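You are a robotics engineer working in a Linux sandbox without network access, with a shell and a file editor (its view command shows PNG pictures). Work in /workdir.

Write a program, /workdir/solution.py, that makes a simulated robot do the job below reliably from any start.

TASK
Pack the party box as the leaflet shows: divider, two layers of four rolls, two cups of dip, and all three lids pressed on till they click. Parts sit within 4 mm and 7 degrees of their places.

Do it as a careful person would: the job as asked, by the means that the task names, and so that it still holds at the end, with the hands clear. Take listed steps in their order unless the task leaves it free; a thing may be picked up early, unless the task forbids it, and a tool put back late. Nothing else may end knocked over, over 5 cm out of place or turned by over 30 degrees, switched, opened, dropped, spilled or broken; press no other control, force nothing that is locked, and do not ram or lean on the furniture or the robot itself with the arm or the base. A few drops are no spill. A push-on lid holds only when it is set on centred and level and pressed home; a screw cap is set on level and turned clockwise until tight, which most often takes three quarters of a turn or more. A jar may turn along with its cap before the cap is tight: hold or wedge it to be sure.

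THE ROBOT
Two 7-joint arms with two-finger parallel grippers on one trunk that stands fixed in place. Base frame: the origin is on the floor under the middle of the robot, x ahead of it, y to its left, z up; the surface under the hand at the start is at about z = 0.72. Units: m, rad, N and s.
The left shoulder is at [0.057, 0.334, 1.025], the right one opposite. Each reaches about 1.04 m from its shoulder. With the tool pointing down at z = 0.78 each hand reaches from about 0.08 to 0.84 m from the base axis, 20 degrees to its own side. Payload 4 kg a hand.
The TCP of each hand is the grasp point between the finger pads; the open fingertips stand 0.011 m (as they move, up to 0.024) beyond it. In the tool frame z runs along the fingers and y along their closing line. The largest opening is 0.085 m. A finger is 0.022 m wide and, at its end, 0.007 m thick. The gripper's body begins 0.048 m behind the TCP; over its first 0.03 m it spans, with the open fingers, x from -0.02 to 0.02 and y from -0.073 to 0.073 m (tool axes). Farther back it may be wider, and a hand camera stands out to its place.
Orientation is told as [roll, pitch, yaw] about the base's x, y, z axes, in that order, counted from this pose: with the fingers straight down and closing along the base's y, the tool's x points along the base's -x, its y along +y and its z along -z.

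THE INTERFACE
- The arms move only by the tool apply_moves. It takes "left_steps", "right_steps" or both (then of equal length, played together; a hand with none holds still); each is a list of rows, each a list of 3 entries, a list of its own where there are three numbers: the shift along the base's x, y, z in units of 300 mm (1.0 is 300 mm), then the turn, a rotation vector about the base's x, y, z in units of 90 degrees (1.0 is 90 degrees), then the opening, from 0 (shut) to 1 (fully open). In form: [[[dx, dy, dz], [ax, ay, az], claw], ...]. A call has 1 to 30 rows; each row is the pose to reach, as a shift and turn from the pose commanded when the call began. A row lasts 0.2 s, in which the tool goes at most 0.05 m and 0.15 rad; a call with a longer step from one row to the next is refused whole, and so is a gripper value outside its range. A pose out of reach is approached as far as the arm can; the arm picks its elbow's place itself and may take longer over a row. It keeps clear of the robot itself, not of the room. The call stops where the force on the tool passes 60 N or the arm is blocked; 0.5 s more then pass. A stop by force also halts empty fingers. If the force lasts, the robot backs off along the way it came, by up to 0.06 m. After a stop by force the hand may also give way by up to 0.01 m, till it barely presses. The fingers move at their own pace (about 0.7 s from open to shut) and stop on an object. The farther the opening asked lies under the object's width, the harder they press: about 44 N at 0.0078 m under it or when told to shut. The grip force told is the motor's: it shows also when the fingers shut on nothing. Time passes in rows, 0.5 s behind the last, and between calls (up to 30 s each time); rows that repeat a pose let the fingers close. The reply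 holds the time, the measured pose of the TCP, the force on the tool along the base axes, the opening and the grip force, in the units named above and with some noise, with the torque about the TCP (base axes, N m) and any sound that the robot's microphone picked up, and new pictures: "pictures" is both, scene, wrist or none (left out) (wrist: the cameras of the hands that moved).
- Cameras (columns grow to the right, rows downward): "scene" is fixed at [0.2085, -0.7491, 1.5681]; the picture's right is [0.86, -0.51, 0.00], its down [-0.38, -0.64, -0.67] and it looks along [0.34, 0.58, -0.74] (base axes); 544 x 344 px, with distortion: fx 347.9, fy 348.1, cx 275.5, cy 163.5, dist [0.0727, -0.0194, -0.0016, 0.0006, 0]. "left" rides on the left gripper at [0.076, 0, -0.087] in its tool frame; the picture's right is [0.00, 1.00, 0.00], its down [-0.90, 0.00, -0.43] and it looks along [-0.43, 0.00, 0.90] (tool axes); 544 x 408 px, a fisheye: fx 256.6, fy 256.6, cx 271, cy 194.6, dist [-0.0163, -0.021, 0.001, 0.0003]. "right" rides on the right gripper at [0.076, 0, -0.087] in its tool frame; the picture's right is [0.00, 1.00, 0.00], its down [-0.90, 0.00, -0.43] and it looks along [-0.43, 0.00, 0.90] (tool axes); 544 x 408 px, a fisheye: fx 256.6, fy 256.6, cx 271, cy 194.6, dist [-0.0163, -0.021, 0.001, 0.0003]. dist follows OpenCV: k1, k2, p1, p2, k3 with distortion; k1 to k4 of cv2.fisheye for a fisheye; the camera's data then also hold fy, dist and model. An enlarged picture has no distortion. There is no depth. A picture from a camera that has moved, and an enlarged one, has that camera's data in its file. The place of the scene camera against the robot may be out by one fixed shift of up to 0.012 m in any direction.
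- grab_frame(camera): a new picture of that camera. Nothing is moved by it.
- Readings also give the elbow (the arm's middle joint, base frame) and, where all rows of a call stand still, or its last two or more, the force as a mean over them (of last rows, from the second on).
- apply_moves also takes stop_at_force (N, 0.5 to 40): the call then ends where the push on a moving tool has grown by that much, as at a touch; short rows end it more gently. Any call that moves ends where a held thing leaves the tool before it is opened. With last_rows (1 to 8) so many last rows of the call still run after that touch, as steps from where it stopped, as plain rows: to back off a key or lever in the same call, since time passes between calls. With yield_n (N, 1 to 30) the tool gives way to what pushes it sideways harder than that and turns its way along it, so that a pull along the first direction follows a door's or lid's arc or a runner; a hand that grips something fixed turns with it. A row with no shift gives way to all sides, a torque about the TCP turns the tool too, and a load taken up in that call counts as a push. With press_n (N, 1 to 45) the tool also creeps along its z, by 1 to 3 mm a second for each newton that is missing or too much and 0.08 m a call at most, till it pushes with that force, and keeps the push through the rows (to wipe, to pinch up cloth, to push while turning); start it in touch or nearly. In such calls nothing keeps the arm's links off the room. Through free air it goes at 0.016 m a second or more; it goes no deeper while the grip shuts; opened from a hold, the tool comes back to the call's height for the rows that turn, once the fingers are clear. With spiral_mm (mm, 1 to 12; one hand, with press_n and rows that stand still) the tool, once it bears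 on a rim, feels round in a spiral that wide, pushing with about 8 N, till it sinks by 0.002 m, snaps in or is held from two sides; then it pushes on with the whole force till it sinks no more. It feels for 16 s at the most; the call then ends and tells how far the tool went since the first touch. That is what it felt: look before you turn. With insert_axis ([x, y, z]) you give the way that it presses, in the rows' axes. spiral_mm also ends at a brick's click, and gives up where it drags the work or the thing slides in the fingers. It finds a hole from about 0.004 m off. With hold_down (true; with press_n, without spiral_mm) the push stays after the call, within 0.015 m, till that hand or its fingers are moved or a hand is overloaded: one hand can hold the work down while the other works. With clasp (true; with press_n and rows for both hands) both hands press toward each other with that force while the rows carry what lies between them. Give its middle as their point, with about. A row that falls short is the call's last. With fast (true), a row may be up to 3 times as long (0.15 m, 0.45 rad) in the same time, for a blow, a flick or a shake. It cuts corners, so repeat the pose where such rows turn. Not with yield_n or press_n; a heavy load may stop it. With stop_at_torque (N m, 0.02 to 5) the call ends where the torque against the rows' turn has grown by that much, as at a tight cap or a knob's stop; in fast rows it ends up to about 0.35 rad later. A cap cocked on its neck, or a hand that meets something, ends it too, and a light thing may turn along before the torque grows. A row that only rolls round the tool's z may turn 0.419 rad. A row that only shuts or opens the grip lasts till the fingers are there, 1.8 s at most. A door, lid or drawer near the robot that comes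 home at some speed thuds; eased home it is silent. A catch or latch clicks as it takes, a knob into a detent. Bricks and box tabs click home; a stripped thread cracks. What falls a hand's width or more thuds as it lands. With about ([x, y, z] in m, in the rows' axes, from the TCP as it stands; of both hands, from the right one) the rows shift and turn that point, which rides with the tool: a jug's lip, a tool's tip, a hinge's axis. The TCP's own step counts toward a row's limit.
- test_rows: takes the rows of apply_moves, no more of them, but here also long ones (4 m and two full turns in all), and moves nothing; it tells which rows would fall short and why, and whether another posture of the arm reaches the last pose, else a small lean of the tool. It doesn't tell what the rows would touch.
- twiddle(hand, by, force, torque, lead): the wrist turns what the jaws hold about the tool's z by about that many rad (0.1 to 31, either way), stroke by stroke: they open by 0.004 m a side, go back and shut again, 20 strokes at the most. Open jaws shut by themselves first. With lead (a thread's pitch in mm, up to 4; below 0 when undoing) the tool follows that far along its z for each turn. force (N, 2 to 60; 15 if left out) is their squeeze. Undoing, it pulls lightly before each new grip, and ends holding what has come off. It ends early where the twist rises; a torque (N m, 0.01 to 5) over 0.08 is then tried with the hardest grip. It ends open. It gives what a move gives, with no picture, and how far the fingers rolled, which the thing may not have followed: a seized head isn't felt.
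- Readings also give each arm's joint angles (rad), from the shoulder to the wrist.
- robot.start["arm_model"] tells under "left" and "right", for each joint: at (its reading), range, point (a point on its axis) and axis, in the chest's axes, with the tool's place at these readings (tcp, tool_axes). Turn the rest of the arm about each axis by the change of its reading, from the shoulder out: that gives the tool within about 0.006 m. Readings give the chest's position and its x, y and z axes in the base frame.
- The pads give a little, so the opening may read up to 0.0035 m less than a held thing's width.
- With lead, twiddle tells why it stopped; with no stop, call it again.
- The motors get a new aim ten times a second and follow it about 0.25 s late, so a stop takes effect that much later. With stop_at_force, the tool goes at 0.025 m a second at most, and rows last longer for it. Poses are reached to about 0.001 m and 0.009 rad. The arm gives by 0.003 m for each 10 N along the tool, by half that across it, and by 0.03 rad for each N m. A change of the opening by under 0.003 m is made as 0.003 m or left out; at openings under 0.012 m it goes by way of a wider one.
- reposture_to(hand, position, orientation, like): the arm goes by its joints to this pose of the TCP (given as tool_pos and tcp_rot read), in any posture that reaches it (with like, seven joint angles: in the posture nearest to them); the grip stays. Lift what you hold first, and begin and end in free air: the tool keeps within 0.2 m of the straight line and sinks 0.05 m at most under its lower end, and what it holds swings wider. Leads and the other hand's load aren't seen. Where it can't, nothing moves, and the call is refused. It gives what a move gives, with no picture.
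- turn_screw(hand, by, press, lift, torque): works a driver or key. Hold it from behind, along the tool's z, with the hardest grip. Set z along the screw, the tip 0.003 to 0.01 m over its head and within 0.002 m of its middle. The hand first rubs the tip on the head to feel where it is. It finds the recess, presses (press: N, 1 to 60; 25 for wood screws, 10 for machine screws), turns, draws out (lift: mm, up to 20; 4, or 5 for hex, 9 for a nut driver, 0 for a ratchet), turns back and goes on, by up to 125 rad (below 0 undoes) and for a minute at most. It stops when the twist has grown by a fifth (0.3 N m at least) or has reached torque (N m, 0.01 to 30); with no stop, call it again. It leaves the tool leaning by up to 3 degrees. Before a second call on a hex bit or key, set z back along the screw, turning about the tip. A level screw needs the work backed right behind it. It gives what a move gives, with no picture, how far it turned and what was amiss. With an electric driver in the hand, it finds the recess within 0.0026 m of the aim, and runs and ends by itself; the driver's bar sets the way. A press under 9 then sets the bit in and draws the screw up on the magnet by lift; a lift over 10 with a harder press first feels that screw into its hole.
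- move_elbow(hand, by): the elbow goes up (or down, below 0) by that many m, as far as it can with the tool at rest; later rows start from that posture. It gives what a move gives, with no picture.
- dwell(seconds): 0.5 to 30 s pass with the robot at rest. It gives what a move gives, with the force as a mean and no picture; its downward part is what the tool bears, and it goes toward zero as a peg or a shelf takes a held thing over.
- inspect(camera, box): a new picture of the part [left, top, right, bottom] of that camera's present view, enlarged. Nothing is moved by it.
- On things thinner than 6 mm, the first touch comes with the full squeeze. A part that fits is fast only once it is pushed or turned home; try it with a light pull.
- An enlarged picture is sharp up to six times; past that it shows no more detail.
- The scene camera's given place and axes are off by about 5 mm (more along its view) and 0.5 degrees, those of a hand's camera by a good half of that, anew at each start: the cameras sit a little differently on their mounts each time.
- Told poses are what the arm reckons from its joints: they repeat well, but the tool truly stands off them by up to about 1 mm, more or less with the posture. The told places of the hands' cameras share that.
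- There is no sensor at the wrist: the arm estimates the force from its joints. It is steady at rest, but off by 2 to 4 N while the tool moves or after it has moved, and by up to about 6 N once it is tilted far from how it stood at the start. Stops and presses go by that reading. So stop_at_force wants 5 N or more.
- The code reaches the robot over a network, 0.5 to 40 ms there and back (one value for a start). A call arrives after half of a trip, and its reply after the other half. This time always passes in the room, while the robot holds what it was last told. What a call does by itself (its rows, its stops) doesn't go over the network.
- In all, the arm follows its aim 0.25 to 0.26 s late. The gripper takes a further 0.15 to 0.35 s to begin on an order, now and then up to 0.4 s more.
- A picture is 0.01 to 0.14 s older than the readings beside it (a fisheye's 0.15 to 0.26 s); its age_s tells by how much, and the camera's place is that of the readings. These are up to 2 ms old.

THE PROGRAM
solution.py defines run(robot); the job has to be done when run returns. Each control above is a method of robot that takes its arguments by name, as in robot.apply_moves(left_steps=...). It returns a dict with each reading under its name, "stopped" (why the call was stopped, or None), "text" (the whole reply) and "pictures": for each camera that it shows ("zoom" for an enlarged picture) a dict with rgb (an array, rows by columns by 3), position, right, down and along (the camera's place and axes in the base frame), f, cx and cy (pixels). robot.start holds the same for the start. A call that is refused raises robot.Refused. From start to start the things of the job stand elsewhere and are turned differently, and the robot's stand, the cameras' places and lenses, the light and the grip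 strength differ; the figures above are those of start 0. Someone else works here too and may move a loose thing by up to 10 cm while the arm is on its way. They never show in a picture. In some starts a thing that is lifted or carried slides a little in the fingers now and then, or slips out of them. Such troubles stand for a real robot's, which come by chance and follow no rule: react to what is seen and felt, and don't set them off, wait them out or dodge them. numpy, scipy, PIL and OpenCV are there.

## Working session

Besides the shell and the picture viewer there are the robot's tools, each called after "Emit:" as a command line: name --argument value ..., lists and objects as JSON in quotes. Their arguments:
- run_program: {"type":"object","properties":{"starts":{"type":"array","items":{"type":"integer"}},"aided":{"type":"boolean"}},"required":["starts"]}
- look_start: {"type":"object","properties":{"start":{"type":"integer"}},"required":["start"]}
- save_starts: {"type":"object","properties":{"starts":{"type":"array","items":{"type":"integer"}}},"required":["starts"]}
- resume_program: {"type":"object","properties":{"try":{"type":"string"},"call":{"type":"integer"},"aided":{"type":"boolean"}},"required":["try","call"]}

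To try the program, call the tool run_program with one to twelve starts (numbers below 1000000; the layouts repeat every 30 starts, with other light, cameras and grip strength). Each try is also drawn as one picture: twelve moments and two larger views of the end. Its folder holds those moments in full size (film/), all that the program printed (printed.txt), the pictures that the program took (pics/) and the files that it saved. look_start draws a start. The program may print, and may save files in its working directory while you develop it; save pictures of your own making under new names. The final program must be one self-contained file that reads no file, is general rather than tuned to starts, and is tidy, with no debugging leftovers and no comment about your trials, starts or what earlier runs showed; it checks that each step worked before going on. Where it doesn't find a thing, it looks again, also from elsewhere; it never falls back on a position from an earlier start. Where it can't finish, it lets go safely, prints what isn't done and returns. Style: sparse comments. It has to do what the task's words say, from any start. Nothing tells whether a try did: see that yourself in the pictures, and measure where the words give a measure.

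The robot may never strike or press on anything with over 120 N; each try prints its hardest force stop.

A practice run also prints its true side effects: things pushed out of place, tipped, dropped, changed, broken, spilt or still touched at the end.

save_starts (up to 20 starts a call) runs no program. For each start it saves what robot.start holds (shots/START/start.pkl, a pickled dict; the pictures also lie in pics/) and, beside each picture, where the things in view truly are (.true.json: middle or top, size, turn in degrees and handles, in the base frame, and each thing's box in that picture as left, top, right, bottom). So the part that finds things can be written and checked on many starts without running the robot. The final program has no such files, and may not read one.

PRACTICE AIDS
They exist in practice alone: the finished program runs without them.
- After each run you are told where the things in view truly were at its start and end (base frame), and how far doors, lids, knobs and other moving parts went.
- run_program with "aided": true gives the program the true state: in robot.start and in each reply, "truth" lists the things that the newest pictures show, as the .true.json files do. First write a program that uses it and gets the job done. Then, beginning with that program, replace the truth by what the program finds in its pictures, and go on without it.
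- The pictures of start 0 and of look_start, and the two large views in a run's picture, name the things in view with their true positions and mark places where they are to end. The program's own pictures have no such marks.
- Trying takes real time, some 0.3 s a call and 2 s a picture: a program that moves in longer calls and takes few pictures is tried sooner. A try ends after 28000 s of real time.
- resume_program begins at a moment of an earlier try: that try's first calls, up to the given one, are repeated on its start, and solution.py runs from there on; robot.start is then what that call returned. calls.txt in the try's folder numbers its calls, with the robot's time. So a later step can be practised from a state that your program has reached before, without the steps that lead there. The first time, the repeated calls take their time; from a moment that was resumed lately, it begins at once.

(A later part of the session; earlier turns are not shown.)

```bash
cd /workdir; wc dev/src/*; cat dev/src/1core.py
```

```text
  332  1707 14041 dev/src/1core.py
  167  1236  8811 dev/src/2fit.py
  212  1096  7252 dev/src/3shapes.py
  663  3776 32160 dev/src/4job.py
 1374  7815 62264 total
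"""Packs the party box in the leaflet's order, measuring everything with the hand cameras."""
import cv2
import numpy as np
from scipy.fft import fft2, ifft2
from scipy.ndimage import gaussian_filter, gaussian_filter1d, map_coordinates, maximum_filter
from scipy.optimize import least_squares
from scipy.spatial.transform import Rotation as Rot

MM = 0.001
DEG = np.pi / 180
X, Y, Z = np.eye(3)

TABLE = 0.72
FLOOR = TABLE + 4 * MM
RIM = TABLE + 62 * MM

FULL = 85.3 * MM
WRIST = 0.309
NEAREST, REACH = 0.28, 0.72
CAMERA = np.array([0.076, 0, -0.087])
DOWN = Rot.from_euler('y', np.pi)


class Trouble(Exception):
    """The job cannot go on."""


class Missing(Trouble):
    """A part is not to be seen in the box."""


class Slip(Exception):
    """The part is no longer in the hand."""


def unit(v):
    return v / np.linalg.norm(v, axis=-1, keepdims=True)


def heading(angle):
    return np.array([np.cos(angle), np.sin(angle), 0])


def wrap(angle, period=np.pi):
    return (angle + period / 2) % period - period / 2


def level(point, z):
    return np.array([point[0], point[1], z])


def apart(a, b):
    return np.hypot(a[0] - b[0], a[1] - b[1])


def tips(opening):
    """How far the fingertips stand beyond the TCP."""
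    return np.sqrt(0.0575 ** 2 - (0.037 - (FULL - opening) / 2) ** 2) - 0.033


def turned(yaw, lean=(0, 0, 0)):
    return Rot.from_rotvec(lean) * Rot.from_rotvec(yaw * Z)


def handy(yaw):
    """This yaw or its opposite, whichever keeps the hand's camera off the robot's side."""
    return 160 * DEG + wrap(yaw - 160 * DEG)


class Pose:
    """Place of a thing: position, yaw, and a lean about the base's x and y."""

    def __init__(self, at, yaw=0.0, lean=(0.0, 0.0, 0.0)):
        self.at, self.yaw, self.lean = np.array(at, float), yaw, np.array(lean, float)
        self.score = self.shown = 0.0
        self.rot = turned(yaw, lean)
        self.tilt = np.linalg.norm(lean)

    merit = property(lambda self: self.score ** 2 * self.shown)

    @classmethod
    def of(cls, at, rot):
        up = rot.apply(Z)
        axis = np.cross(Z, up)
        lean = axis * np.arccos(np.clip(up[2], -1, 1)) / max(np.linalg.norm(axis), 1e-12)
        return cls(at, (Rot.from_rotvec(-lean) * rot).as_rotvec()[2], lean)

    def __call__(self, local):
        return self.at + self.rot.apply(local)

    def local(self, point):
        return self.rot.inv().apply(point - self.at)

    def moved(self, by):
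        return Pose(self.at + by, self.yaw, self.lean)


class View:
    """A picture with its camera, corrected for the way the camera sits on its mount."""

    def __init__(self, picture, arm):
        self.picture = picture
        self.rgb = picture['rgb'].astype(np.float32)
        u, _, vt = np.linalg.svd(np.array([picture['right'], picture['down'], picture['along']]).T)
        self.told_axes = u @ vt
        self.focal = np.array([picture['f'], picture.get('fy', picture['f'])])
        self.centre = np.array([picture['cx'], picture['cy']]) - 0.5
        self.fisheye = picture.get('model') == 'fisheye'
        self.hand, self.opening = Pose.of(arm.pos, arm.rot), arm.width
        self.load = arm.load and (arm.carried(), arm.load.bulk)
        self.mount(arm.mount)

    def mount(self, error):
        self.eye = self.picture['position'] + self.told_axes @ error[:3]
        self.axes = self.told_axes @ Rot.from_rotvec(error[3:]).as_matrix()

    def project(self, points):
        c = (points - self.eye) @ self.axes
        if not self.fisheye:
            return c[..., :2] / np.maximum(c[..., 2:], 1e-6) * self.focal + self.centre
        r = np.maximum(np.linalg.norm(c[..., :2], axis=-1, keepdims=True), 1e-9)
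        t = np.arctan2(r, c[..., 2:])
        return c[..., :2] / r * t * np.polyval(np.r_[self.picture['dist'][::-1], 1], t * t) * self.focal + self.centre

    def pixel(self, points):
        return np.median(np.linalg.norm(points - self.eye, axis=-1)) / self.focal[0]

    def hides(self, frame, blocks, points):
        eye, ray = frame.local(self.eye), (points - self.eye) @ frame.rot.as_matrix() + 1e-9
        hidden = False
        for low, high in blocks:
            a, b = (low - eye) / ray, (high - eye) / ray
            enter, leave = np.minimum(a, b).max(-1), np.maximum(a, b).min(-1)
            hidden = hidden | (enter < leave) & (0 < leave) & (leave < 0.97)
        return hidden

    def sees(self, points):
        """Whether points lie in the picture and not behind the hand or its load."""
        uv = self.project(points)
        rows, cols = self.rgb.shape[:2]
        ok = (uv > 3).all(-1) & (uv[..., 0] < cols - 4) & (uv[..., 1] < rows - 4)
        ok &= unit(points - self.eye) @ self.axes[:, 2] > np.cos(60 * DEG)
        w, t = self.opening / 2, -tips(self.opening)
        blocks = [((-0.038, -0.045, 0.06), (0.04, 0.045, 0.3)), ((-0.02, -0.075, 0.048), (0.02, 0.075, 0.08))]
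        for s in (-1, 1):
            blocks += [((-0.0125, s * (w - 0.001), t - 0.001), (0.0125, s * (w + 0.015), t + 0.039)),
                       ((-0.02, s * min(w + 0.002, 0.02), t + 0.038), (0.02, s * (w + 0.036), 0.05))]
        ok &= ~self.hides(self.hand, blocks, points)
        if self.load:
            ok &= ~self.hides(*self.load, points)
        return ok

    def sample(self, image, points):
        uv = self.project(points)
        return map_coordinates(image, [uv[..., 1], uv[..., 0]], order=1, mode='nearest')

    def colour(self, points):
        """The median shares of red, green and blue at these points."""
        rgb = np.stack([self.sample(self.rgb[..., i], points) for i in range(3)], -1)
        return np.median(rgb / (rgb.sum(-1, keepdims=True) + 15), 0)


PARKS = {side: (np.array([0.48, y, 1.28]), turned(np.pi, -40 * DEG * Y)) for side, y in (('left', 0.36), ('right', -0.5))}


class Arm:
    def __init__(self, robot, side):
        self.robot, self.side, self.reply = robot, side, robot.start
        self.model = robot.start['arm_model'][side]
        self.chest = np.array(robot.start['chest position'])
        self.shoulder = self.chest + self.model['point'][1]
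        self.mount = np.zeros(6)
        self.opening = FULL
        self.load = self.grasp = self.source = None
        self.clicks = 0

    def read(self, name):
        return np.array(self.reply[f'{self.side}_{name}'])

    pos = property(lambda self: self.read('tool_pos'))
    rot = property(lambda self: Rot.from_euler('xyz', self.read('tcp_rot')))
    width = property(lambda self: float(self.read('gripper_width')))
    squeeze = property(lambda self: float(self.read('gripper_force')))

    def tool_at(self, joints):
        p, r = np.array(self.model['tcp']), Rot.from_matrix(np.array(self.model['tool_axes']).T)
        for i in range(6, -1, -1):
            turn = Rot.from_rotvec(np.array(self.model['axis'][i]) * (joints[i] - self.model['at'][i]))
            p, r = self.model['point'][i] + turn.apply(p - self.model['point'][i]), turn * r
        return p + self.chest, r * DOWN.inv()

    def stretch(self, p, r):
        return np.linalg.norm(p + WRIST * r.apply(Z) - self.shoulder)

    def strain(self, targets, pitch=0.0, margin=0.0):
        """By how much the worst of these poses is too far from the shoulder, or too near."""
        spans = [self.stretch(t.at, t.rot * Rot.from_rotvec(pitch * Y)) for t in targets]
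        return max(max(spans) - REACH + margin, NEAREST + margin - min(spans), 0)

    def pitch(self, targets):
        """The least turn about the closing line with which the hand reaches all these poses."""
        return min(np.arange(-24, 25, 2) * DEG, key=lambda angle: 100 * self.strain(targets, angle) + abs(angle))

    def posture(self, p, r):
        """Goes to a pose with the elbow up and the wrist in the middle of its range."""
        def miss(joints):
            a, b = self.tool_at(joints)
            return np.r_[a - p, 0.3 * (b * r.inv()).as_rotvec(), 0.002 * joints[2]]
        like = least_squares(miss, [0, 0.6, 0, 1.4, 0, 1.1, 0]).x
        self.reply = self.robot.reposture_to(hand=self.side, position=[float(a) for a in p],
                                             orientation=r.as_euler('xyz').tolist(), like=like.tolist())

    def raise_elbow(self):
        """Keeps the elbow up, away from whatever stands beside the table."""
        axis = unit(self.pos + WRIST * self.rot.apply(Z) - self.shoulder)
        out = self.read('elbow') - self.shoulder
        out -= (out @ axis) * axis
        sag = np.linalg.norm(out) * np.hypot(*axis[:2]) - out[2]
        if sag > 10 * MM:
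            self.reply = self.robot.move_elbow(hand=self.side, by=float(sag))
            log('  elbow', self.side, round(sag / MM), np.round((self.read('elbow') - self.shoulder - (self.read('elbow') - self.shoulder) @ axis * axis - out) / MM))

    def play(self, rows, **options):
        """Plays (shift, turn) rows; tells why they were stopped, if they were."""
        claw = float(np.clip(self.opening / FULL, 0, 1))
        steps = [[(np.asarray(d) / 0.3).tolist(), (np.asarray(t) / (np.pi / 2)).tolist(), claw] for d, t in rows]
        self.reply = self.robot.apply_moves(**{self.side + '_steps': steps}, **options)
        stopped = self.reply['stopped']
        self.clicks += any(word in str(self.reply.get('heard')) for word in ('snap', 'click'))
        log('HEARD', self.reply['heard']) if self.reply.get('heard') else None
        log('STOP', stopped[:110]) if stopped else None
        if stopped and self.load and 'left the tool' in stopped:
            raise Slip
        return stopped

    def shift(self, by, turn=(0, 0, 0), step=0.035, hold=0, **options):
        by, turn = np.asarray(by, float), np.asarray(turn, float)
        count = int(max(1, np.ceil(np.linalg.norm(by) / step), np.ceil(np.linalg.norm(turn) / 0.14)))
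        while count:
            part = min(count, 30 - hold)
            rows = [(by * (i + 1) / count, turn * (i + 1) / count) for i in range(part)]
            by, turn, count = by - rows[-1][0], turn - rows[-1][1], count - part
            stopped = self.play(rows + rows[-1:] * (0 if count else hold), **options)
            if stopped:
                return stopped
        return None

    def go(self, p, r=None, **options):
        if r is None:
            return self.shift(p - self.pos, **options)
        return self.shift(p - self.pos, (r * self.rot.inv()).as_rotvec(), **options)

    def travel(self, p, r, hold=0):
        """Moves in free air: up first, or down last."""
        if self.pos[2] < self.clear() - 3 * MM:
            self.free(level(self.pos, self.clear()), self.rot)
        self.raise_elbow()
        if p[2] < self.clear() - 3 * MM:
            self.free(level(p, self.clear()), r)
        self.free(p, r, hold)

    def free(self, p, r, hold=0):
        stopped = self.go(p, r, hold=hold)
        if stopped:
            raise Trouble(f'the {self.side} arm was stopped: {stopped}')

    def clear(self):
        """The height of the TCP at which the hand and its load pass over everything."""
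        below = self.pos[2] - self.carried().at[2] + self.load.height if self.load else 0
        return RIM + max(50 * MM, below + 14 * MM)

    def settle(self, p, r, within=0.5 * MM, pivot=(0, 0, 0)):
        """Homes in on a pose, judged at a pivot of the hand. Tiny steps are ignored by the arm unless it hops."""
        for _ in range(20):
            miss = p + r.apply(pivot) - self.pos - self.rot.apply(pivot)
            twist = (r * self.rot.inv()).as_rotvec()
            leaning = np.hypot(*twist[:2]) > 0.6 * DEG
            if np.hypot(*miss[:2]) < within and abs(miss[2]) < 0.7 * MM and abs(twist[2]) < within * 10 and not leaning:
                return
            step = miss * (1.0 if np.linalg.norm(miss) > MM else 0.4)
            turn = twist * (0.7 * leaning, 0.7 * leaning, 0.7)
            back = 0.8 * DEG * Z * (abs(twist[2]) >= within * 10)
            self.play([(step + 2 * MM * Z, turn - back), (step, turn)])

    def wait(self, rows=1, **options):
        return self.play([(np.zeros(3), np.zeros(3))] * rows, **options)

    def grip(self, opening):
        self.opening = opening
        self.wait()

    def hold(self, pose):
        self.grasp = self.rot.inv().apply(pose.at - self.pos), self.rot.inv() * pose.rot

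    def carried(self):
        return Pose.of(self.pos + self.rot.apply(self.grasp[0]), self.rot * self.grasp[1])

    def hand_for(self, goal):
        """The pose of the hand at which its load is at the goal."""
        r = goal.rot * self.grasp[1].inv()
        return goal.at - r.apply(self.grasp[0]), r

    def let_go(self, opening):
        self.load = None
        self.grip(opening)

    def park(self):
        self.travel(level(self.pos, max(self.pos[2], RIM + 0.15)), self.rot)
        self.travel(*PARKS[self.side])

    def look(self, point, height, yaw=np.pi, ahead=0.03, side=0.0, tilt=0.0):
        """A picture from above a point, leaning as far as the reach demands."""
        axis = np.cross(Z, unit(level(self.shoulder - point, 0)))
        for lean in np.arange(0, 46, 3) * DEG:
            r = Rot.from_rotvec(axis * lean) * turned(yaw, -tilt * Y)
            p = point + (r * DOWN).apply(np.array([ahead, side, -height]) - CAMERA)
            p[2] = max(p[2], self.clear() - 10 * MM + 0.05 * lean)
            if self.stretch(p, r) < REACH:
                break
        self.travel(p, r, hold=4)
        return self.view()

    def view(self):
        return View(self.robot.grab_frame(camera=self.side)['pictures'][self.side], self)

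    def zoom(self, wide, points):
        """An enlarged picture of these points, from the pose at which `wide` was taken."""
        uv = wide.project(points)
        middle, half = (uv.min(0) + uv.max(0)) / 2, max(np.ptp(uv, axis=0).max() / 2, 20)
        size = np.array(wide.rgb.shape[1::-1]) - 1
        box = np.r_[np.clip(middle - half, 0, size - 20), np.clip(middle + half, 20, size)]
        return View(self.robot.inspect(camera=self.side, box=[int(a) for a in box])['pictures']['zoom'], self)
```

```bash
cd /workdir; cat dev/src/2fit.py dev/src/3shapes.py
```

```text
# An outline has a row for each edge point: place, outward and lengthwise direction, and kind.
# The kind is the width of a bright line, or one of these:
FADES, EITHER = 0.0, -1.0

def line(a, b, outward, width=0.0, step=3 * MM):
    a, b = np.array(a, float), np.array(b, float)
    t = np.linspace(0, 1, max(int(np.linalg.norm(b - a) / step) + 2, 5))[:, None]
    return np.c_[a + t * (b - a), np.tile(np.r_[outward, unit(b - a), width], (len(t), 1))]


def rectangle(length, breadth, z, width=0.0, corner=8 * MM):
    a, b = length / 2, breadth / 2
    sides = [line((corner - a, s * b, z), (a - corner, s * b, z), s * Y, width) for s in (-1, 1)]
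    return np.vstack(sides + [line((s * a, corner - b, z), (s * a, b - corner, z), s * X, width) for s in (-1, 1)])


def circle(radius, z, width=0.0, count=72):
    out = np.array([heading(a) for a in np.arange(count) * 2 * np.pi / count])
    return np.c_[radius * out + z * Z, out, np.cross(Z, out), np.full(count, width)]


def bound(rings, eye, pick):
    """The outermost or innermost of several (radius, height) rings, as seen from the eye."""
    circles = np.array([circle(radius, z) for radius, z in rings])
    spans = [(radius * eye[2] - z * (circles[0, :, 3:6] @ eye)) / (eye[2] - z) for radius, z in rings]
    return circles[pick(spans, axis=0), np.arange(circles.shape[1])]


def block(size, eye, step=3 * MM):
    """The silhouette of a block, as seen from the eye."""
    half = np.array(size) / 2
    centre, edges = -half[2] * Z, []
    for i, along in enumerate(np.eye(3)):
        for signs in ((1, 1), (1, -1), (-1, 1), (-1, -1)):
            corner = np.insert(signs, i, 0)
            if (corner * (eye - centre) > half).sum() == 1:
                middle, run = centre + corner * half, along * max(half[i] - 2 * MM, 0.2 * MM)
                outward = unit(np.cross(along, middle - eye))
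                outward *= np.sign(outward @ (middle - centre))
                edges.append(line(middle - run, middle + run, outward, step=min(step, np.linalg.norm(run) / 7)))
    return np.vstack(edges)


def trace(view, image, points, outward, along, widths, reach):
    """How far out each edge is found from where it is expected, and how strong it is."""
    pixel = view.pixel(points)
    d, reach = pixel / 3, max(reach, 1.2 * pixel)
    margin = max(widths.max(), 0) / 2 + 4 * pixel
    offsets = np.arange(-int((reach + margin) / d), int((reach + margin) / d) + 1) * d
    spread = np.linspace(-1.2 * MM, 1.2 * MM, 5)
    grid = (points[:, None, None] + outward[:, None, None] * offsets[:, None, None]
            + along[:, None, None] * spread[:, None])
    slope = gaussian_filter1d(view.sample(image, grid).mean(2), 2.0, axis=1, order=1) * 3
    near = slope[:, np.abs(offsets) <= reach]
    slope[(widths == EITHER) & (near.max(1) > -near.min(1))] *= -1
    n, k = np.arange(len(points))[:, None], np.arange(len(offsets))
    half = np.where(widths > 0, np.maximum(np.round(widths / 2 / d), 3), 0).astype(int)[:, None]
    falls = np.maximum(-slope[n, np.clip(k + half, 0, k[-1])], 0)
    rises = np.maximum(slope[n, np.clip(k - half, 0, k[-1])], 0)
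    strength = np.where(half > 0, np.sqrt(rises * falls), falls) * (np.abs(offsets) <= reach)
    best = strength.argmax(1)[:, None]

    def peak(curve, near):
        window = np.clip(near + np.arange(-2, 3), 1, k[-1] - 1)
        i = np.take_along_axis(window, curve[n, window].argmax(1)[:, None], 1)
        a, b, c = curve[n, i - 1], curve[n, i], curve[n, i + 1]
        return (offsets[i] + d * np.clip((a - c) / np.minimum(2 * (a - 2 * b + c), -1e-9), -1, 1))[:, 0]

    outer = peak(-slope, best + half)
    return np.where(widths > 0, (outer + peak(slope, best - half)) / 2, outer), strength[n, best][:, 0]


def fit(views, shape, pose, free='xya', reaches=(4, 2, 1.2, 0.8), mount=None):
    """Moves an outline onto the edges in the views; a given camera mount is refined in place with it.

    `free` names what may change, in the thing's own axes: x, y, z, a (yaw), r (roll), p (pitch).
    The pose tells what share of the edges is shown, and as its score what share of those was met.
    """
    first, index = pose, [i for i, name in enumerate('xyzrpa') if name in free]
    images = [shape.tone(view.rgb) for view in views]

    def posed(x):
        change = np.zeros(6)
        change[index] = x[:len(index)]
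        shift, turn = turned(pose.yaw).apply(change.reshape(2, 3))
        if mount is not None:
            mount[:] = x[len(index):]
            for view in views:
                view.mount(mount)
        return Pose(pose.at + shift, pose.yaw + turn[2], pose.lean + level(turn, 0))

    for reach in reaches:
        found, expected, total = [], 0, 0
        for view, image in zip(views, images):
            edges = shape.outline(pose.local(view.eye))
            total += len(edges)
            edges = edges[view.sees(pose(edges[:, :3]))]
            expected += len(edges)
            if len(edges) < 8:
                continue
            points, outward, along = pose(edges[:, :3]), pose.rot.apply(edges[:, 3:6]), pose.rot.apply(edges[:, 6:9])
            offset, strength = trace(view, image, points, outward, along, edges[:, 9], reach * MM)
            points = points + outward * offset[:, None]
            uv = view.project(points)
            normal = (view.project(points + along * MM) - uv)[:, ::-1] * (1, -1)
            normal /= ((view.project(points + outward * MM) - uv) * normal).sum(1, keepdims=True) + 1e-9
            normal /= shape.slack + shape.blur * view.pixel(points) / MM
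            keep = strength > shape.contrast
            found.append((view, edges[keep, :3], uv[keep], normal[keep]))
        if sum(len(f[1]) for f in found) < 12:
            return pose.moved(0)

        def misses(x):
            trial = posed(x)
            gaps = [((view.project(trial(p)) - uv) * normal).sum(1) for view, p, uv, normal in found]
            return np.concatenate(gaps + [0.08 * (x - start) / MM])

        start = np.r_[np.zeros(len(index)), mount if mount is not None else []]
        result = least_squares(misses, start, loss='cauchy', f_scale=max(0.5, reach / 3), x_scale=MM, max_nfev=25)
        pose = posed(result.x)
    pose.misses = result.fun[:-len(start)]
    pose.score, pose.shown = (np.abs(pose.misses) < shape.near).sum() / expected, expected / total
    if shape.stand_in and pose.score < 0.8:
        return max(pose, fit(views, shape.stand_in, first, free, reaches), key=lambda pose: pose.score)
    return pose


def search(view, shape, centre, radius, count):
    """Likely places of a shape that lies level near `centre`, by matching edge directions on a map of the view."""
    step = 1.5 * MM
    n = cv2.getOptimalDFTSize(int(2 * (radius + shape.size) / step))
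    ticks = (np.arange(n) - n // 2) * step
    edges = shape.outline(10 * Z)
    plane = edges[:, 2].max()
    edges = edges[edges[:, 2] > plane - 2 * MM]
    grid = centre + np.stack([*np.meshgrid(ticks, ticks, indexing='ij'), np.full((n, n), plane)], -1)
    image = view.sample(shape.tone(view.rgb), grid).astype(np.float32)
    gx, gy = np.gradient(cv2.GaussianBlur(image, None, 0.7))
    field = (gx + 1j * gy) ** 2 / (gx ** 2 + gy ** 2 + shape.faint ** 2) * view.sees(grid)
    spectrum = fft2((gaussian_filter(field.real, 1.0) + 1j * gaussian_filter(field.imag, 1.0)).astype(np.complex64))
    yaws = np.arange(0, np.pi, 2.5 * DEG) if 'a' in shape.free else [0.0]
    maps = []
    for yaw in yaws:
        place, outward = ((edges[:, i] + 1j * edges[:, i + 1]) * np.exp(1j * yaw) for i in (0, 3))
        kernel = np.zeros((n, n), np.complex64)
        np.add.at(kernel, tuple(np.round(a / step).astype(int) for a in (place.real, place.imag)), outward ** 2)
        maps.append(ifft2(spectrum * np.conj(fft2(kernel))).real / len(edges))
    match, which = np.max(maps, 0), np.argmax(maps, 0)
    match[np.linalg.norm(grid - centre, axis=-1) > radius] = 0
    peaks = np.argwhere((match == maximum_filter(match, 9)) & (match > 0.12))
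    peaks = sorted(map(tuple, peaks), key=lambda at: -match[at])[:count]
    return [Pose(grid[at] - plane * Z, yaws[which[at]]) for at in peaks]


def detect(view, shape, centre, radius, count=10, guesses=()):
    """All such things near `centre`, the best fit first. Large ones also show their height."""
    free = shape.free + 'z' * (shape.size > 0.08)
    guesses = [*guesses, *search(view, shape, centre, radius, count)]
    found = [fit([view], shape, guess, free, (4, 2, 1.2)) for guess in guesses]
    kept = []
    for pose in sorted(found, key=lambda pose: -pose.merit):
        alone = all(apart(pose.at, other.at) > shape.spacing for other in kept)
        if alone and abs(pose.at[2] - centre[2]) < 15 * MM and shape.is_at(view, pose):
            kept.append(pose)
    return kept


# From higher up, the edges of a small thing blur into one.
AFAR = 0.27


def paleness(rgb):
    return rgb[..., 1:].mean(-1)


def log_paleness(rgb):
    return 100 * np.log(paleness(rgb) + 20)


def yellowness(rgb):
    return rgb[..., 1] - rgb[..., 2]


def yellow_share(rgb):
    return 200 * yellowness(rgb) / (rgb[..., 1] + rgb[..., 2] + 20)


def solid(x, y, depth):
    return [(np.array([-x, -y, -depth]) * MM, np.array([x, y, 0]) * MM)]


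class Shape:
    """A kind of thing. Its origin is the middle of its top, and the fingers close along its y."""
    tone = staticmethod(paleness)
    contrast, faint, sure = 2.0, 4.0, 0.6
    slack, blur, near, spacing = 0.25, 0.4, 1.0, 45 * MM
    free, loose, stand_in = 'xya', 'xyzarp', None

    @classmethod
    def is_at(cls, view, pose):
        return pose.score > cls.sure and pose.shown > 0.3 and cls.tinted(view, pose)

    @staticmethod
    def tinted(view, pose):
        return True


class Box(Shape):
    """Its x points to the rolls' end."""
    name, height, size = 'box', 58 * MM, 0.125
    near, spacing, slot, ribs = 1.6, 0.11, -35 * MM, -14 * MM

    @staticmethod
    def outline(eye):
        return rectangle(203.2 * MM, 123.2 * MM, 0, 2 * MM)

    @classmethod
    def ribbed(cls, view, pose):
        """How much the ribs of the divider's slot stand out where this pose would have them."""
        points = pose([(cls.slot + u * MM, s * v * MM, cls.ribs) for s in (-1, 1) for v in (55.5, 57, 58.5)
                       for u in (-7, -3, 0, 3, 7)])
        tones = view.sample(paleness(view.rgb), points).reshape(-1, 5)
        lines = np.minimum(tones[:, 1] - tones[:, 0], tones[:, 3] - tones[:, 4])
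        return np.clip(lines, -15, 15) @ view.sees(points).reshape(-1, 5).all(1)


class Yellow(Shape):
    tone = staticmethod(yellowness)

    @staticmethod
    def tinted(view, pose):
        red, green, blue = view.colour(pose(line(-25 * MM * X, 25 * MM * X, Y)[:, :3] - MM * Z))
        return min(red, green) > 1.35 * blue


class Divider(Yellow):
    name, height, size, bulk = 'divider', 54 * MM, 0.065, solid(59, 2, 54)
    contrast, faint, blur, sure, loose = 2.5, 6.0, 1.0, 0.75, 'xya'
    depth, width, openings = 20 * MM, 3 * MM, (30, 10, 0)

    @staticmethod
    def outline(eye):
        return block((118 * MM, 3 * MM, 54 * MM), eye)


class HeldDivider(Divider):
    """The fingers shade it and hide its middle."""
    tone = staticmethod(yellow_share)

    @staticmethod
    def outline(eye):
        edges = block((118 * MM, 3 * MM, 54 * MM), eye, 1.5 * MM)
        return edges[(edges[:, 0] < -20 * MM) | (edges[:, 0] > 45 * MM)]


class Liner(Shape):
    name, height, size, bulk = 'liner', 26 * MM, 0.09, solid(57, 63.5, 26)
    contrast, spacing = 0.8, 0.11
    depth, width, openings = 19 * MM, 3 * MM, (25, 10, 0)

    @staticmethod
    def outline(eye):
        walls = [((-54, y, 1), (54, y, 1), Y) for y in (-62, 0, 62)]
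        ribs = [((-42, y, -13), (42, y, -13), Y) for y in (-31, 31)]
        bars = [((x, s * 6, -13), (x, s * 54, -13), X) for x in (-47.5, 47.5) for s in (-1, 1)]
        return np.vstack([line(np.array(a) * MM, np.array(b) * MM, out, 3 * MM) for a, b, out in walls + ribs + bars])


class Roll(Yellow):
    """Its origin is its middle. The jaws close to less than a millimetre under its width, or they would crush it."""
    name, height, size, bulk = 'roll', 10 * MM, 0.05, solid(42, 11, 10)
    radius, straight, axis = 9 * MM, 32.8 * MM, 1.2 * MM * Z
    contrast, faint, sure, loose = 1.5, 5.0, 0.8, 'xya'
    slack, blur, spacing = 1.0, 0.6, 18 * MM
    depth, width, openings = 8.8 * MM, 20 * MM, (34, 26, 20.2)

    @classmethod
    def outline(cls, eye):
        eye = eye - cls.axis
        toward, edges = unit(eye * (0, 1, 1)), []
        near, across = min(cls.radius / np.hypot(eye[1], eye[2]), 1), np.cross(X, toward)
        for s in (-1, 1):
            out = near * toward + s * np.sqrt(1 - near ** 2) * across
            edges.append(line(out * cls.radius - 30 * MM * X, out * cls.radius + 30 * MM * X, out, step=4 * MM))
            ray = unit(eye - s * cls.straight * X)
            end = unit(s * X - s * ray[0] * ray)
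            for angle in np.linspace(-45, 45, 10) * DEG:
                out = end * np.cos(angle) + across * np.sin(angle)
                edges.append(np.r_[s * cls.straight * X + out * cls.radius, out, np.cross(ray, out), FADES][None])
        return np.vstack(edges) + np.r_[cls.axis, np.zeros(7)]


class Cup(Shape):
    name, height, size, bulk, radius = 'cup', 36 * MM, 0.03, solid(23, 23, 36), 25.75 * MM
    blur, free, loose = 0.9, 'xy', 'xyz'
    depth, width, openings = 12 * MM, 49.5 * MM, (64, 54, 46)

    @classmethod
    def outline(cls, eye):
        if eye[2] > AFAR:
            return circle(25.2 * MM, -MM, 2 * MM)
        rim = bound([(cls.radius, 0), (cls.radius, -3.8 * MM)], eye, np.argmax)
        dip = bound([(24.55 * MM, 0), (23.9 * MM, -7.3 * MM)], eye, np.argmin)
        dip[:, 3:6] *= -1
        return np.vstack([rim, dip])

    @staticmethod
    def tinted(view, pose):
        return view.colour(pose(circle(14 * MM, -7 * MM)[:, :3]))[0] > 0.42


class HeldCup(Cup):
    """A cup gives a little in the grip."""

    @classmethod
    def outline(cls, eye):
        edges = Cup.outline(eye)
        edges[:, 1] *= 0.98
        return edges


class CupLid(Shape):
    name, height, size, bulk, radius = 'cup lid', 9 * MM, 0.03, solid(26, 26, 9), 28.2 * MM
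    contrast, slack, free, loose = 0.7, 0.6, 'xy', 'xyzrp'
    depth, width, openings = 7.8 * MM, 56 * MM, (64, 59, 53.5)

    @classmethod
    def outline(cls, eye):
        if eye[2] > AFAR:
            return bound([(cls.radius, 0), (cls.radius, -cls.height)], eye, np.argmax)
        skirt = circle(cls.radius, -cls.height, EITHER)
        shown = ((eye - skirt[:, :3]) * skirt[:, 3:6]).sum(1) > 0
        return np.vstack([circle(cls.radius, 0, EITHER), skirt[shown]])

    @staticmethod
    def tinted(view, pose):
        return np.ptp(view.colour(pose(circle(12 * MM, 0)[:, :3]))) < 0.12


class FineLid(CupLid):
    """For measuring it in the hand and on its cup."""
    slack = 0.25


class GlaringLid(Shape):
    """The box lid's silhouette, which shows even where glare washes out the bright line of its skirt."""
    tone = staticmethod(log_paleness)

    @staticmethod
    def outline(eye):
        return rectangle(213.4 * MM, 133.4 * MM, -15.5 * MM, FADES, 12 * MM)


class BoxLid(Shape):
    """Its top is that of its blue handle."""
    name, height, size, bulk, home = 'box lid', 25 * MM, 0.125, solid(28, 7, 16), 17.5 * MM
    contrast, slack, spacing = 1.2, 0.5, 0.11
    loose, stand_in = 'xyza', GlaringLid
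    depth, width, openings = 14 * MM, 14 * MM, (36, 18, 0)

    @staticmethod
    def outline(eye):
        return rectangle(211 * MM, 131 * MM, -23.3 * MM, 2.4 * MM, 12 * MM)

    @staticmethod
    def tinted(view, pose):
        red, _, blue = view.colour(pose(line(-20 * MM * X, 20 * MM * X, Y)[:, :3]))
        return blue > 1.6 * red


class ShutBox(GlaringLid):
    @staticmethod
    def outline(eye):
        return GlaringLid.outline(eye) + np.r_[(BoxLid.home + MM) * Z, np.zeros(7)]


IN_HAND = {Divider: HeldDivider, Cup: HeldCup, CupLid: FineLid}
```

```bash
cd /workdir; sed -n 1,340p dev/src/4job.py
```

```text
LINER_AT = 35 * MM
FLUTES = (-15.5 * MM, 15.5 * MM, -46.5 * MM, 46.5 * MM)
CUPS_AT = (-68.5 * MM, 29.7 * MM)
SEATED = 4.2 * MM


def around(point, radius):
    return point + radius * np.array([X, -X, Y, -Y])


def fingertips(point, r, opening):
    """The pose of a hand, turned by r, whose fingertips are over this point and reach down to it."""
    return point + r.apply(Z) * tips(opening) + abs(r.apply(X)[2]) * 11 * MM * Z, r


def resting(shape, at, yaw=0.0):
    return Pose(level(at, FLOOR + shape.height), yaw)


class Packer:
    def __init__(self, robot):
        self.arms = Arm(robot, 'right'), Arm(robot, 'left')
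        self.box, self.rim = None, Box
        self.overview, self.sightings = [], {}
        self.empty = list(FLUTES)

    clicks = property(lambda self: sum(arm.clicks for arm in self.arms))

    # Finding things

    def use(self, arm):
        if arm is not self.arm:
            self.arm.park()
            self.arm = arm

    def spot(self, u, v, z, turn=0.0):
        """A place in the box, with a yaw that suits the hand."""
        return Pose(level(self.box([u, v, 0]), z), handy(self.box.yaw + turn))

    def middle(self):
        return self.box.at if self.box else np.array([0.47, -0.2, TABLE])

    def is_loose(self, shape, pose):
        return shape is Box or (np.abs(self.box.local(pose.at)[:2]) > (0.11, 0.07)).any()

    def survey(self, points):
        self.sightings = {}
        self.overview = [(self.arm.look(level(p, TABLE), 0.44, ahead=0.09, tilt=15 * DEG), p) for p in points]

    def sighted(self, shape):
        if shape not in self.sightings:
            self.sightings[shape] = kept = []
            for view, point in self.overview:
                for pose in detect(view, shape, resting(shape, point).at, 0.3, 16):
                    if self.is_loose(shape, pose) and all(apart(pose.at, other.at) > shape.spacing for other in kept):
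                        kept.append(pose)
            kept.sort(key=lambda pose: -pose.score)
            kept[:] = [pose for pose in kept if pose.score > kept[0].score - 0.25]
            log('sighted', shape.name, len(kept), kept)
        return self.sightings[shape]

    def facing(self, shape, pose):
        """The hand's yaw and lead for a look. A box lid in the hand is held so that it frames the box."""
        if self.arm.load is BoxLid:
            return handy(pose.yaw), CAMERA[0]
        return handy(pose.yaw + np.pi / 2) if shape in (Box, BoxLid) else np.pi, 0.03

    def examine(self, shape, guess):
        """Looks closely at a thing and follows it if it was moved. Gives its pose and the picture."""
        height = 0.19
        for _ in range(5):
            view = self.arm.look(guess.at, height, *self.facing(shape, guess))
            pose = fit([view], shape, guess, shape.free, (6, 3, 1.5, 1))
            if not shape.is_at(view, pose) or pose.score < 0.85:
                found = detect(view, shape, guess.at, 0.17, guesses=[pose])
                found = [p for p in found if self.is_loose(shape, p) or not self.is_loose(shape, guess)]
                found = [p for p in found if p.merit > 0.5 * found[0].merit]
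                log('search', shape.name, height, pose, found)
                pose = min(found, key=lambda p: apart(p.at, guess.at), default=None)
            if pose is None:
                if height > 0.2:
                    break
                height = 0.34
                continue
            pose = Pose(pose.at, guess.yaw + wrap(pose.yaw - guess.yaw))
            if height < 0.2 and apart(pose.at, guess.at) < 30 * MM:
                return pose, view
            guess, height = pose, 0.19
        return None, None

    def find(self, shape, choose=lambda sightings: sightings[0]):
        sweeps = ([(0, 0)] if shape is Box else [(0, -0.28), (0, 0.3)], [(0.1, -0.4), (0.1, 0), (0.1, 0.4)],
                  [(-0.12, 0.4), (-0.12, 0), (-0.12, -0.4)], None)
        for sweep in sweeps:
            while self.sighted(shape):
                guess = choose(self.sighted(shape))
                self.sighted(shape).remove(guess)
                pose, view = self.examine(shape, guess)
                if pose:
                    return pose, view
            if sweep:
                self.survey([self.middle() + (x, y, 0) for x, y in sweep])
        raise Trouble(f'no {shape.name} to be found')

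    def see_box(self):
        pose, view = self.examine(Box, self.box)
        if pose is None:
            self.overview, self.sightings = [], {}
            pose, view = self.find(Box)
        log('box', pose, apart(pose.at, self.box.at) / MM) if apart(pose.at, self.box.at) > 3 * MM else None
        guess = Pose(level(pose.at, RIM), self.box.yaw + wrap(pose.yaw - self.box.yaw))
        self.box = fit([view], Box, guess, 'xya', (1.5, 1))
        return view

    def calibrate(self, arm):
        """Finds the box and, from seeing it in several ways, how the camera sits on the hand."""
        self.use(arm)
        self.sightings = {Box: [self.box] if self.box else []}
        for x, y in ((0, 0), (0.1, 0.1), (0, 0), (0, -0.25), (0, 0.3), (-0.1, 0), (0, 0)):
            for guess in self.sighted(Box)[:1]:
                views = [arm.look(guess.at, height, yaw * DEG, side=side) for yaw, height, side in
                         ((180, 0.3, 0), (110, 0.22, 0), (180, 0.2, 0.1), (180, 0.2, -0.1), (250, 0.22, 0), (180, 0.16, 0))]
                box = fit(views, Box, Pose(level(guess.at, RIM), guess.yaw), 'xya', (7, 5, 3, 1.5, 0.8), arm.mount)
                scores = [fit([view], Box, box, 'z', (1,)).score for view in views]
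                log('mount', arm.side, np.round(arm.mount[:3] / MM, 1), np.round(arm.mount[3:] / DEG, 2), box, np.round(scores, 2))
                if min(scores) > 0.6:
                    ways = [Pose(box.at, box.yaw + turn) for turn in (0, np.pi)]
                    log('ribs', [[round(Box.ribbed(view, way)) for view in views] for way in ways])
                    self.box = max(ways, key=lambda way: sum(Box.ribbed(view, way) for view in views))
                    return
                arm.mount[:] = 0
            self.survey([self.middle() + (x, y, 0)])
        raise Trouble('the box cannot be seen clearly')

    def prepare(self):
        right, left = self.arms
        left.posture(*PARKS['left'])
        right.posture(np.array([0.42, -0.25, 1.06]), turned(np.pi))
        self.calibrate(right)
        self.calibrate(left)
        self.use(right)
        self.overview, self.sightings = [], {}

    def still_there(self, view):
        box = fit([view], self.rim, self.box, 'xya', (2.5, 1.2, 0.8))
        log('  box', np.round(self.box.local(box.at)[:2] / MM, 2), round((box.yaw - self.box.yaw) / DEG, 2), round(box.score, 2)) if box.score < 0.7 or apart(box.at, self.box.at) > MM else None
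        if box.score < 0.45 or apart(box.at, self.box.at) > 2.5 * MM:
            return False
        self.box = box
        return True

    def visit(self, approach):
        """Goes to a pose by the box, anew if the box was moved meanwhile. Gives the picture from there."""
        for _ in range(4):
            view = approach()
            if self.still_there(view):
                return view
            self.see_box()
        raise Trouble('the box does not stay in its place')

    # Handling things

    def roomy_yaw(self, shape, pose, view):
        """The way to take a round thing for which the fingers come down on the plainest ground."""
        spots = np.array([(x * MM, s * (shape.radius + y * MM), -shape.depth)
                          for s in (-1, 1) for x in range(-12, 13, 3) for y in range(4, 19, 2)])

        def cost(yaw):
            way = Pose(pose.at, yaw)
            tones = np.log(view.sample(view.rgb.sum(-1), way(spots)) + 30).reshape(2, -1)
            return np.ptp(tones, axis=1).sum() + 10 * abs(self.arm.pitch([way])) + 0.1 * abs(yaw - np.pi)
        return min(np.arange(90, 271, 15) * DEG, key=cost)

    def fetch(self, shape, goal):
        """Finds a part, with the arm that best reaches both it and its goal."""
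        def choose(sightings):
            def effort(choice):
                arm, pose = choice
                strain = arm.strain([p.moved(0.03 * Z) for p in (pose, goal)], margin=0.02)
                return strain + 0.005 * (arm is not self.arm) + 0.01 * apart(pose.at, goal.at) - 0.1 * pose.score
            arm, pose = min(((arm, pose) for arm in self.arms for pose in sightings), key=effort)
            self.use(arm)
            return pose
        return self.find(shape, choose)

    def close_on(self, shape):
        """Tells whether the jaws have closed on the part."""
        arm = self.arm
        for opening in shape.openings[1:]:
            arm.grip(opening * MM)
        if shape is Roll:
            # The jaws end a little wider with each grip, then much narrower: only that grip holds a roll.
            before = 0
            for _ in range(10):
                arm.grip(24 * MM)
                arm.grip(19.9 * MM)
                if arm.width < max(before - 0.25 * MM, 19.65 * MM):
                    break
                before = arm.width
        log('grip', arm.width, arm.squeeze)
        return abs(arm.width - shape.width) < max(2 * MM, 0.07 * shape.width) and (shape is Roll or arm.squeeze > 4)

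    def pick(self, shape, pose, first, goal):
        """Picks up a part that was seen in the `first` picture."""
        arm = self.arm
        pose = Pose(pose.at, handy(pose.yaw) if 'a' in shape.free else self.roomy_yaw(shape, pose, first))
        pitch = Rot.from_rotvec(arm.pitch([pose.moved(0.03 * Z), goal.moved(0.04 * Z)]) * Y)
        arm.source, arm.opening = pose, shape.openings[0] * MM
        above = (shape.depth + 25 * MM) * Z

        p, r = fingertips(pose.at - shape.depth * Z, pose.rot * pitch, shape.width)
        arm.travel(p + above, r, hold=3)
        view = arm.view()
        top = fit([first, view], shape, pose, shape.free + 'z', (4, 2, 1.2)).at[2]
        log('  top', round((top - FLOOR - shape.height) / MM, 1))
        top = min((FLOOR + shape.height, TABLE + shape.height, top), key=lambda z: abs(z - top) + 3 * MM * (z == top))
        near = fit([view], shape, Pose(level(pose.at, top), pose.yaw), shape.free, (3, 1.5, 1))
        log('near', shape.name, near, np.round((near.at - pose.at) / MM, 1), 'pitch', round(pitch.as_rotvec()[1] / DEG))
        if not shape.is_at(view, near) or apart(near.at, pose.at) > 4 * MM:
            raise Slip

        arm.source = pose = near
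        p, r = fingertips(pose.at - shape.depth * Z, pose.rot * pitch, shape.width)
        arm.go(p + above - 5 * MM * Z, r)
        if arm.go(p, r, step=0.005, stop_at_force=7):
            log('  pick stopped', round((arm.pos[2] - p[2]) / MM, 1))
            if arm.pos[2] > p[2] + shape.depth / 2:
                raise Slip
            p[2] = max(p[2], arm.pos[2] + 1.5 * MM)
        arm.settle(p, r, 0.8 * MM)
        if not self.close_on(shape):
            raise Slip
        arm.load = shape
        arm.hold(pose if shape.width > 15 * MM else Pose.of(pose.at, arm.rot * pitch.inv()))
        self.rise()

    def regard(self, view, zoom=False):
        """Measures how the load sits in the hand."""
        arm, expected = self.arm, self.arm.carried()
        shape = IN_HAND.get(arm.load, arm.load)
        pose = max((fit([view], shape, expected, shape.loose, reaches) for reaches in ((1, 0.6), (3, 2, 1.2, 0.8))),
                   key=lambda p: p.score)
        if pose.score < 0.75:
            starts = [Pose(expected([x, 0, z]), expected.yaw, expected.lean + expected.rot.apply(Y) * pitch)
                      for x in (-6 * MM, 0, 6 * MM) for z in (0, -4 * MM) for pitch in (-8 * DEG, 0, 8 * DEG)]
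            poses = [fit([view], shape, start, shape.loose, (4, 2, 1.2, 0.8)) for start in starts]
            pose = max([pose] + poses, key=lambda p: p.score - 10 * np.linalg.norm(p.at - expected.at))
        if pose.score < 0.45:
            log('not in hand', pose)
            raise Slip
        if zoom:
            view = arm.zoom(view, around(pose.at - shape.height / 2 * Z, shape.size + 6 * MM))
            pose = fit([view], shape, pose, shape.loose, (1, 0.6, 0.4))
        log('held', shape.name, np.round(expected.local(pose.at) / MM, 1), np.round((expected.rot.inv() * pose.rot).as_rotvec() / DEG, 1), round(pose.score, 2)) if pose.score < 0.75 or np.linalg.norm(expected.local(pose.at)) > 1.5 * MM else None
        arm.hold(pose)
        return view

    def hover(self, goal, z, turn=0.0):
        """The load over its goal, with its bottom at this height."""
        return Pose(level(goal.at, z + self.arm.load.height), goal.yaw + turn)

    def over(self, goal, z):
        """The load over its goal, with the fingertips at this height."""
        p, r = self.arm.hand_for(goal)
        lowest = min((p + r.apply([x, 0, -tips(self.arm.width)]))[2] for x in (-11 * MM, 11 * MM))
        return goal.moved((z - lowest) * Z)

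    def bring(self, aim, gap=5 * MM):
        """Carries the load over its place, a gap above the rim."""
        def approach():
            arm.travel(*arm.hand_for(self.hover(aim(), RIM + gap)), hold=3)
            return arm.view()

        arm = self.arm
        if arm.load is not Roll:
            self.regard(self.see_box())
        return self.visit(approach)

    def home_in(self, goal, within):
        arm = self.arm
        p, r = arm.hand_for(goal)
        arm.settle(p, r, within, r.inv().apply(goal.at - arm.load.height * Z - p))

    def lower(self, goal, within=2.5 * MM):
        """Lowers the load until it stands on something. Tells whether that is at its goal."""
        arm = self.arm
        arm.shift((goal.at[2] - 1.5 * MM - arm.carried().at[2]) * Z, step=0.003, stop_at_force=8)
        log('lowered', round((arm.carried().at[2] - goal.at[2]) / MM, 1), arm.read('wrist_force'), bool(arm.reply['stopped']))
        return arm.carried().at[2] < goal.at[2] + within

    def rise(self):
        self.arm.go(level(self.arm.pos, self.arm.clear()), step=0.02)

    def release(self, opening):
        self.arm.let_go(opening)
        self.rise()

    def poise(self, point, yaw):
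        """Holds the shut fingertips just over a point in the box. Tells whether the box has stayed."""
        arm = self.arm
        arm.opening = 0.0
        p, r = fingertips(point, turned(yaw) * Rot.from_rotvec(arm.pitch([Pose(point + tips(0) * Z, yaw)]) * Y), 0)
        arm.travel(p + 25 * MM * Z, r, hold=3)
        if not self.still_there(arm.view()):
            return False
        arm.go(p + 4 * MM * Z, r, step=0.01, stop_at_force=8)
        if not arm.reply['stopped']:
            arm.settle(p + 4 * MM * Z, r, 0.7 * MM)
        return True

    def nudge(self, point, way, yaw=None, depth=4 * MM):
        """Slides a thing by a light touch on its top."""
        arm = self.arm
        if self.poise(point, handy(np.arctan2(way[1], way[0]) + np.pi / 2) if yaw is None else yaw):
            stopped = arm.shift(-(4 * MM + depth) * Z, step=0.0006, stop_at_force=6)
            log('  nudge', np.round(self.box.rot.inv().apply(way)[:2] / MM, 1), 'touch', round((arm.pos[2] - tips(0) - point[2]) / MM, 1), bool(stopped), arm.read('wrist_force'))
            arm.shift(way, step=0.0008)
        self.rise()

    def push(self, point, yaw):
        """Presses on a lid until it clicks, or as hard as any lid could need."""
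        arm, clicks = self.arm, self.arm.clicks
        if self.poise(point, yaw):
            lowest = arm.pos[2] - 12 * MM
            while arm.clicks == clicks and arm.read('wrist_force')[2] < 51 and arm.pos[2] > lowest:
                if arm.shift(-2.5 * MM * Z, step=0.0013, hold=1):
                    break
            log('  push', round((arm.pos[2] - lowest) / MM - 8, 1), arm.read('wrist_force'), arm.clicks > clicks)
        self.rise()

    def attempt(self, shape, aim, place, secure):
        """Takes a part, places it and makes sure of it; again if it was moved away, slipped or went astray."""
        astray = None
        for _ in range(7):
            try:
                pose, view = astray or self.fetch(shape, aim())
                self.pick(shape, pose, view, aim())
```

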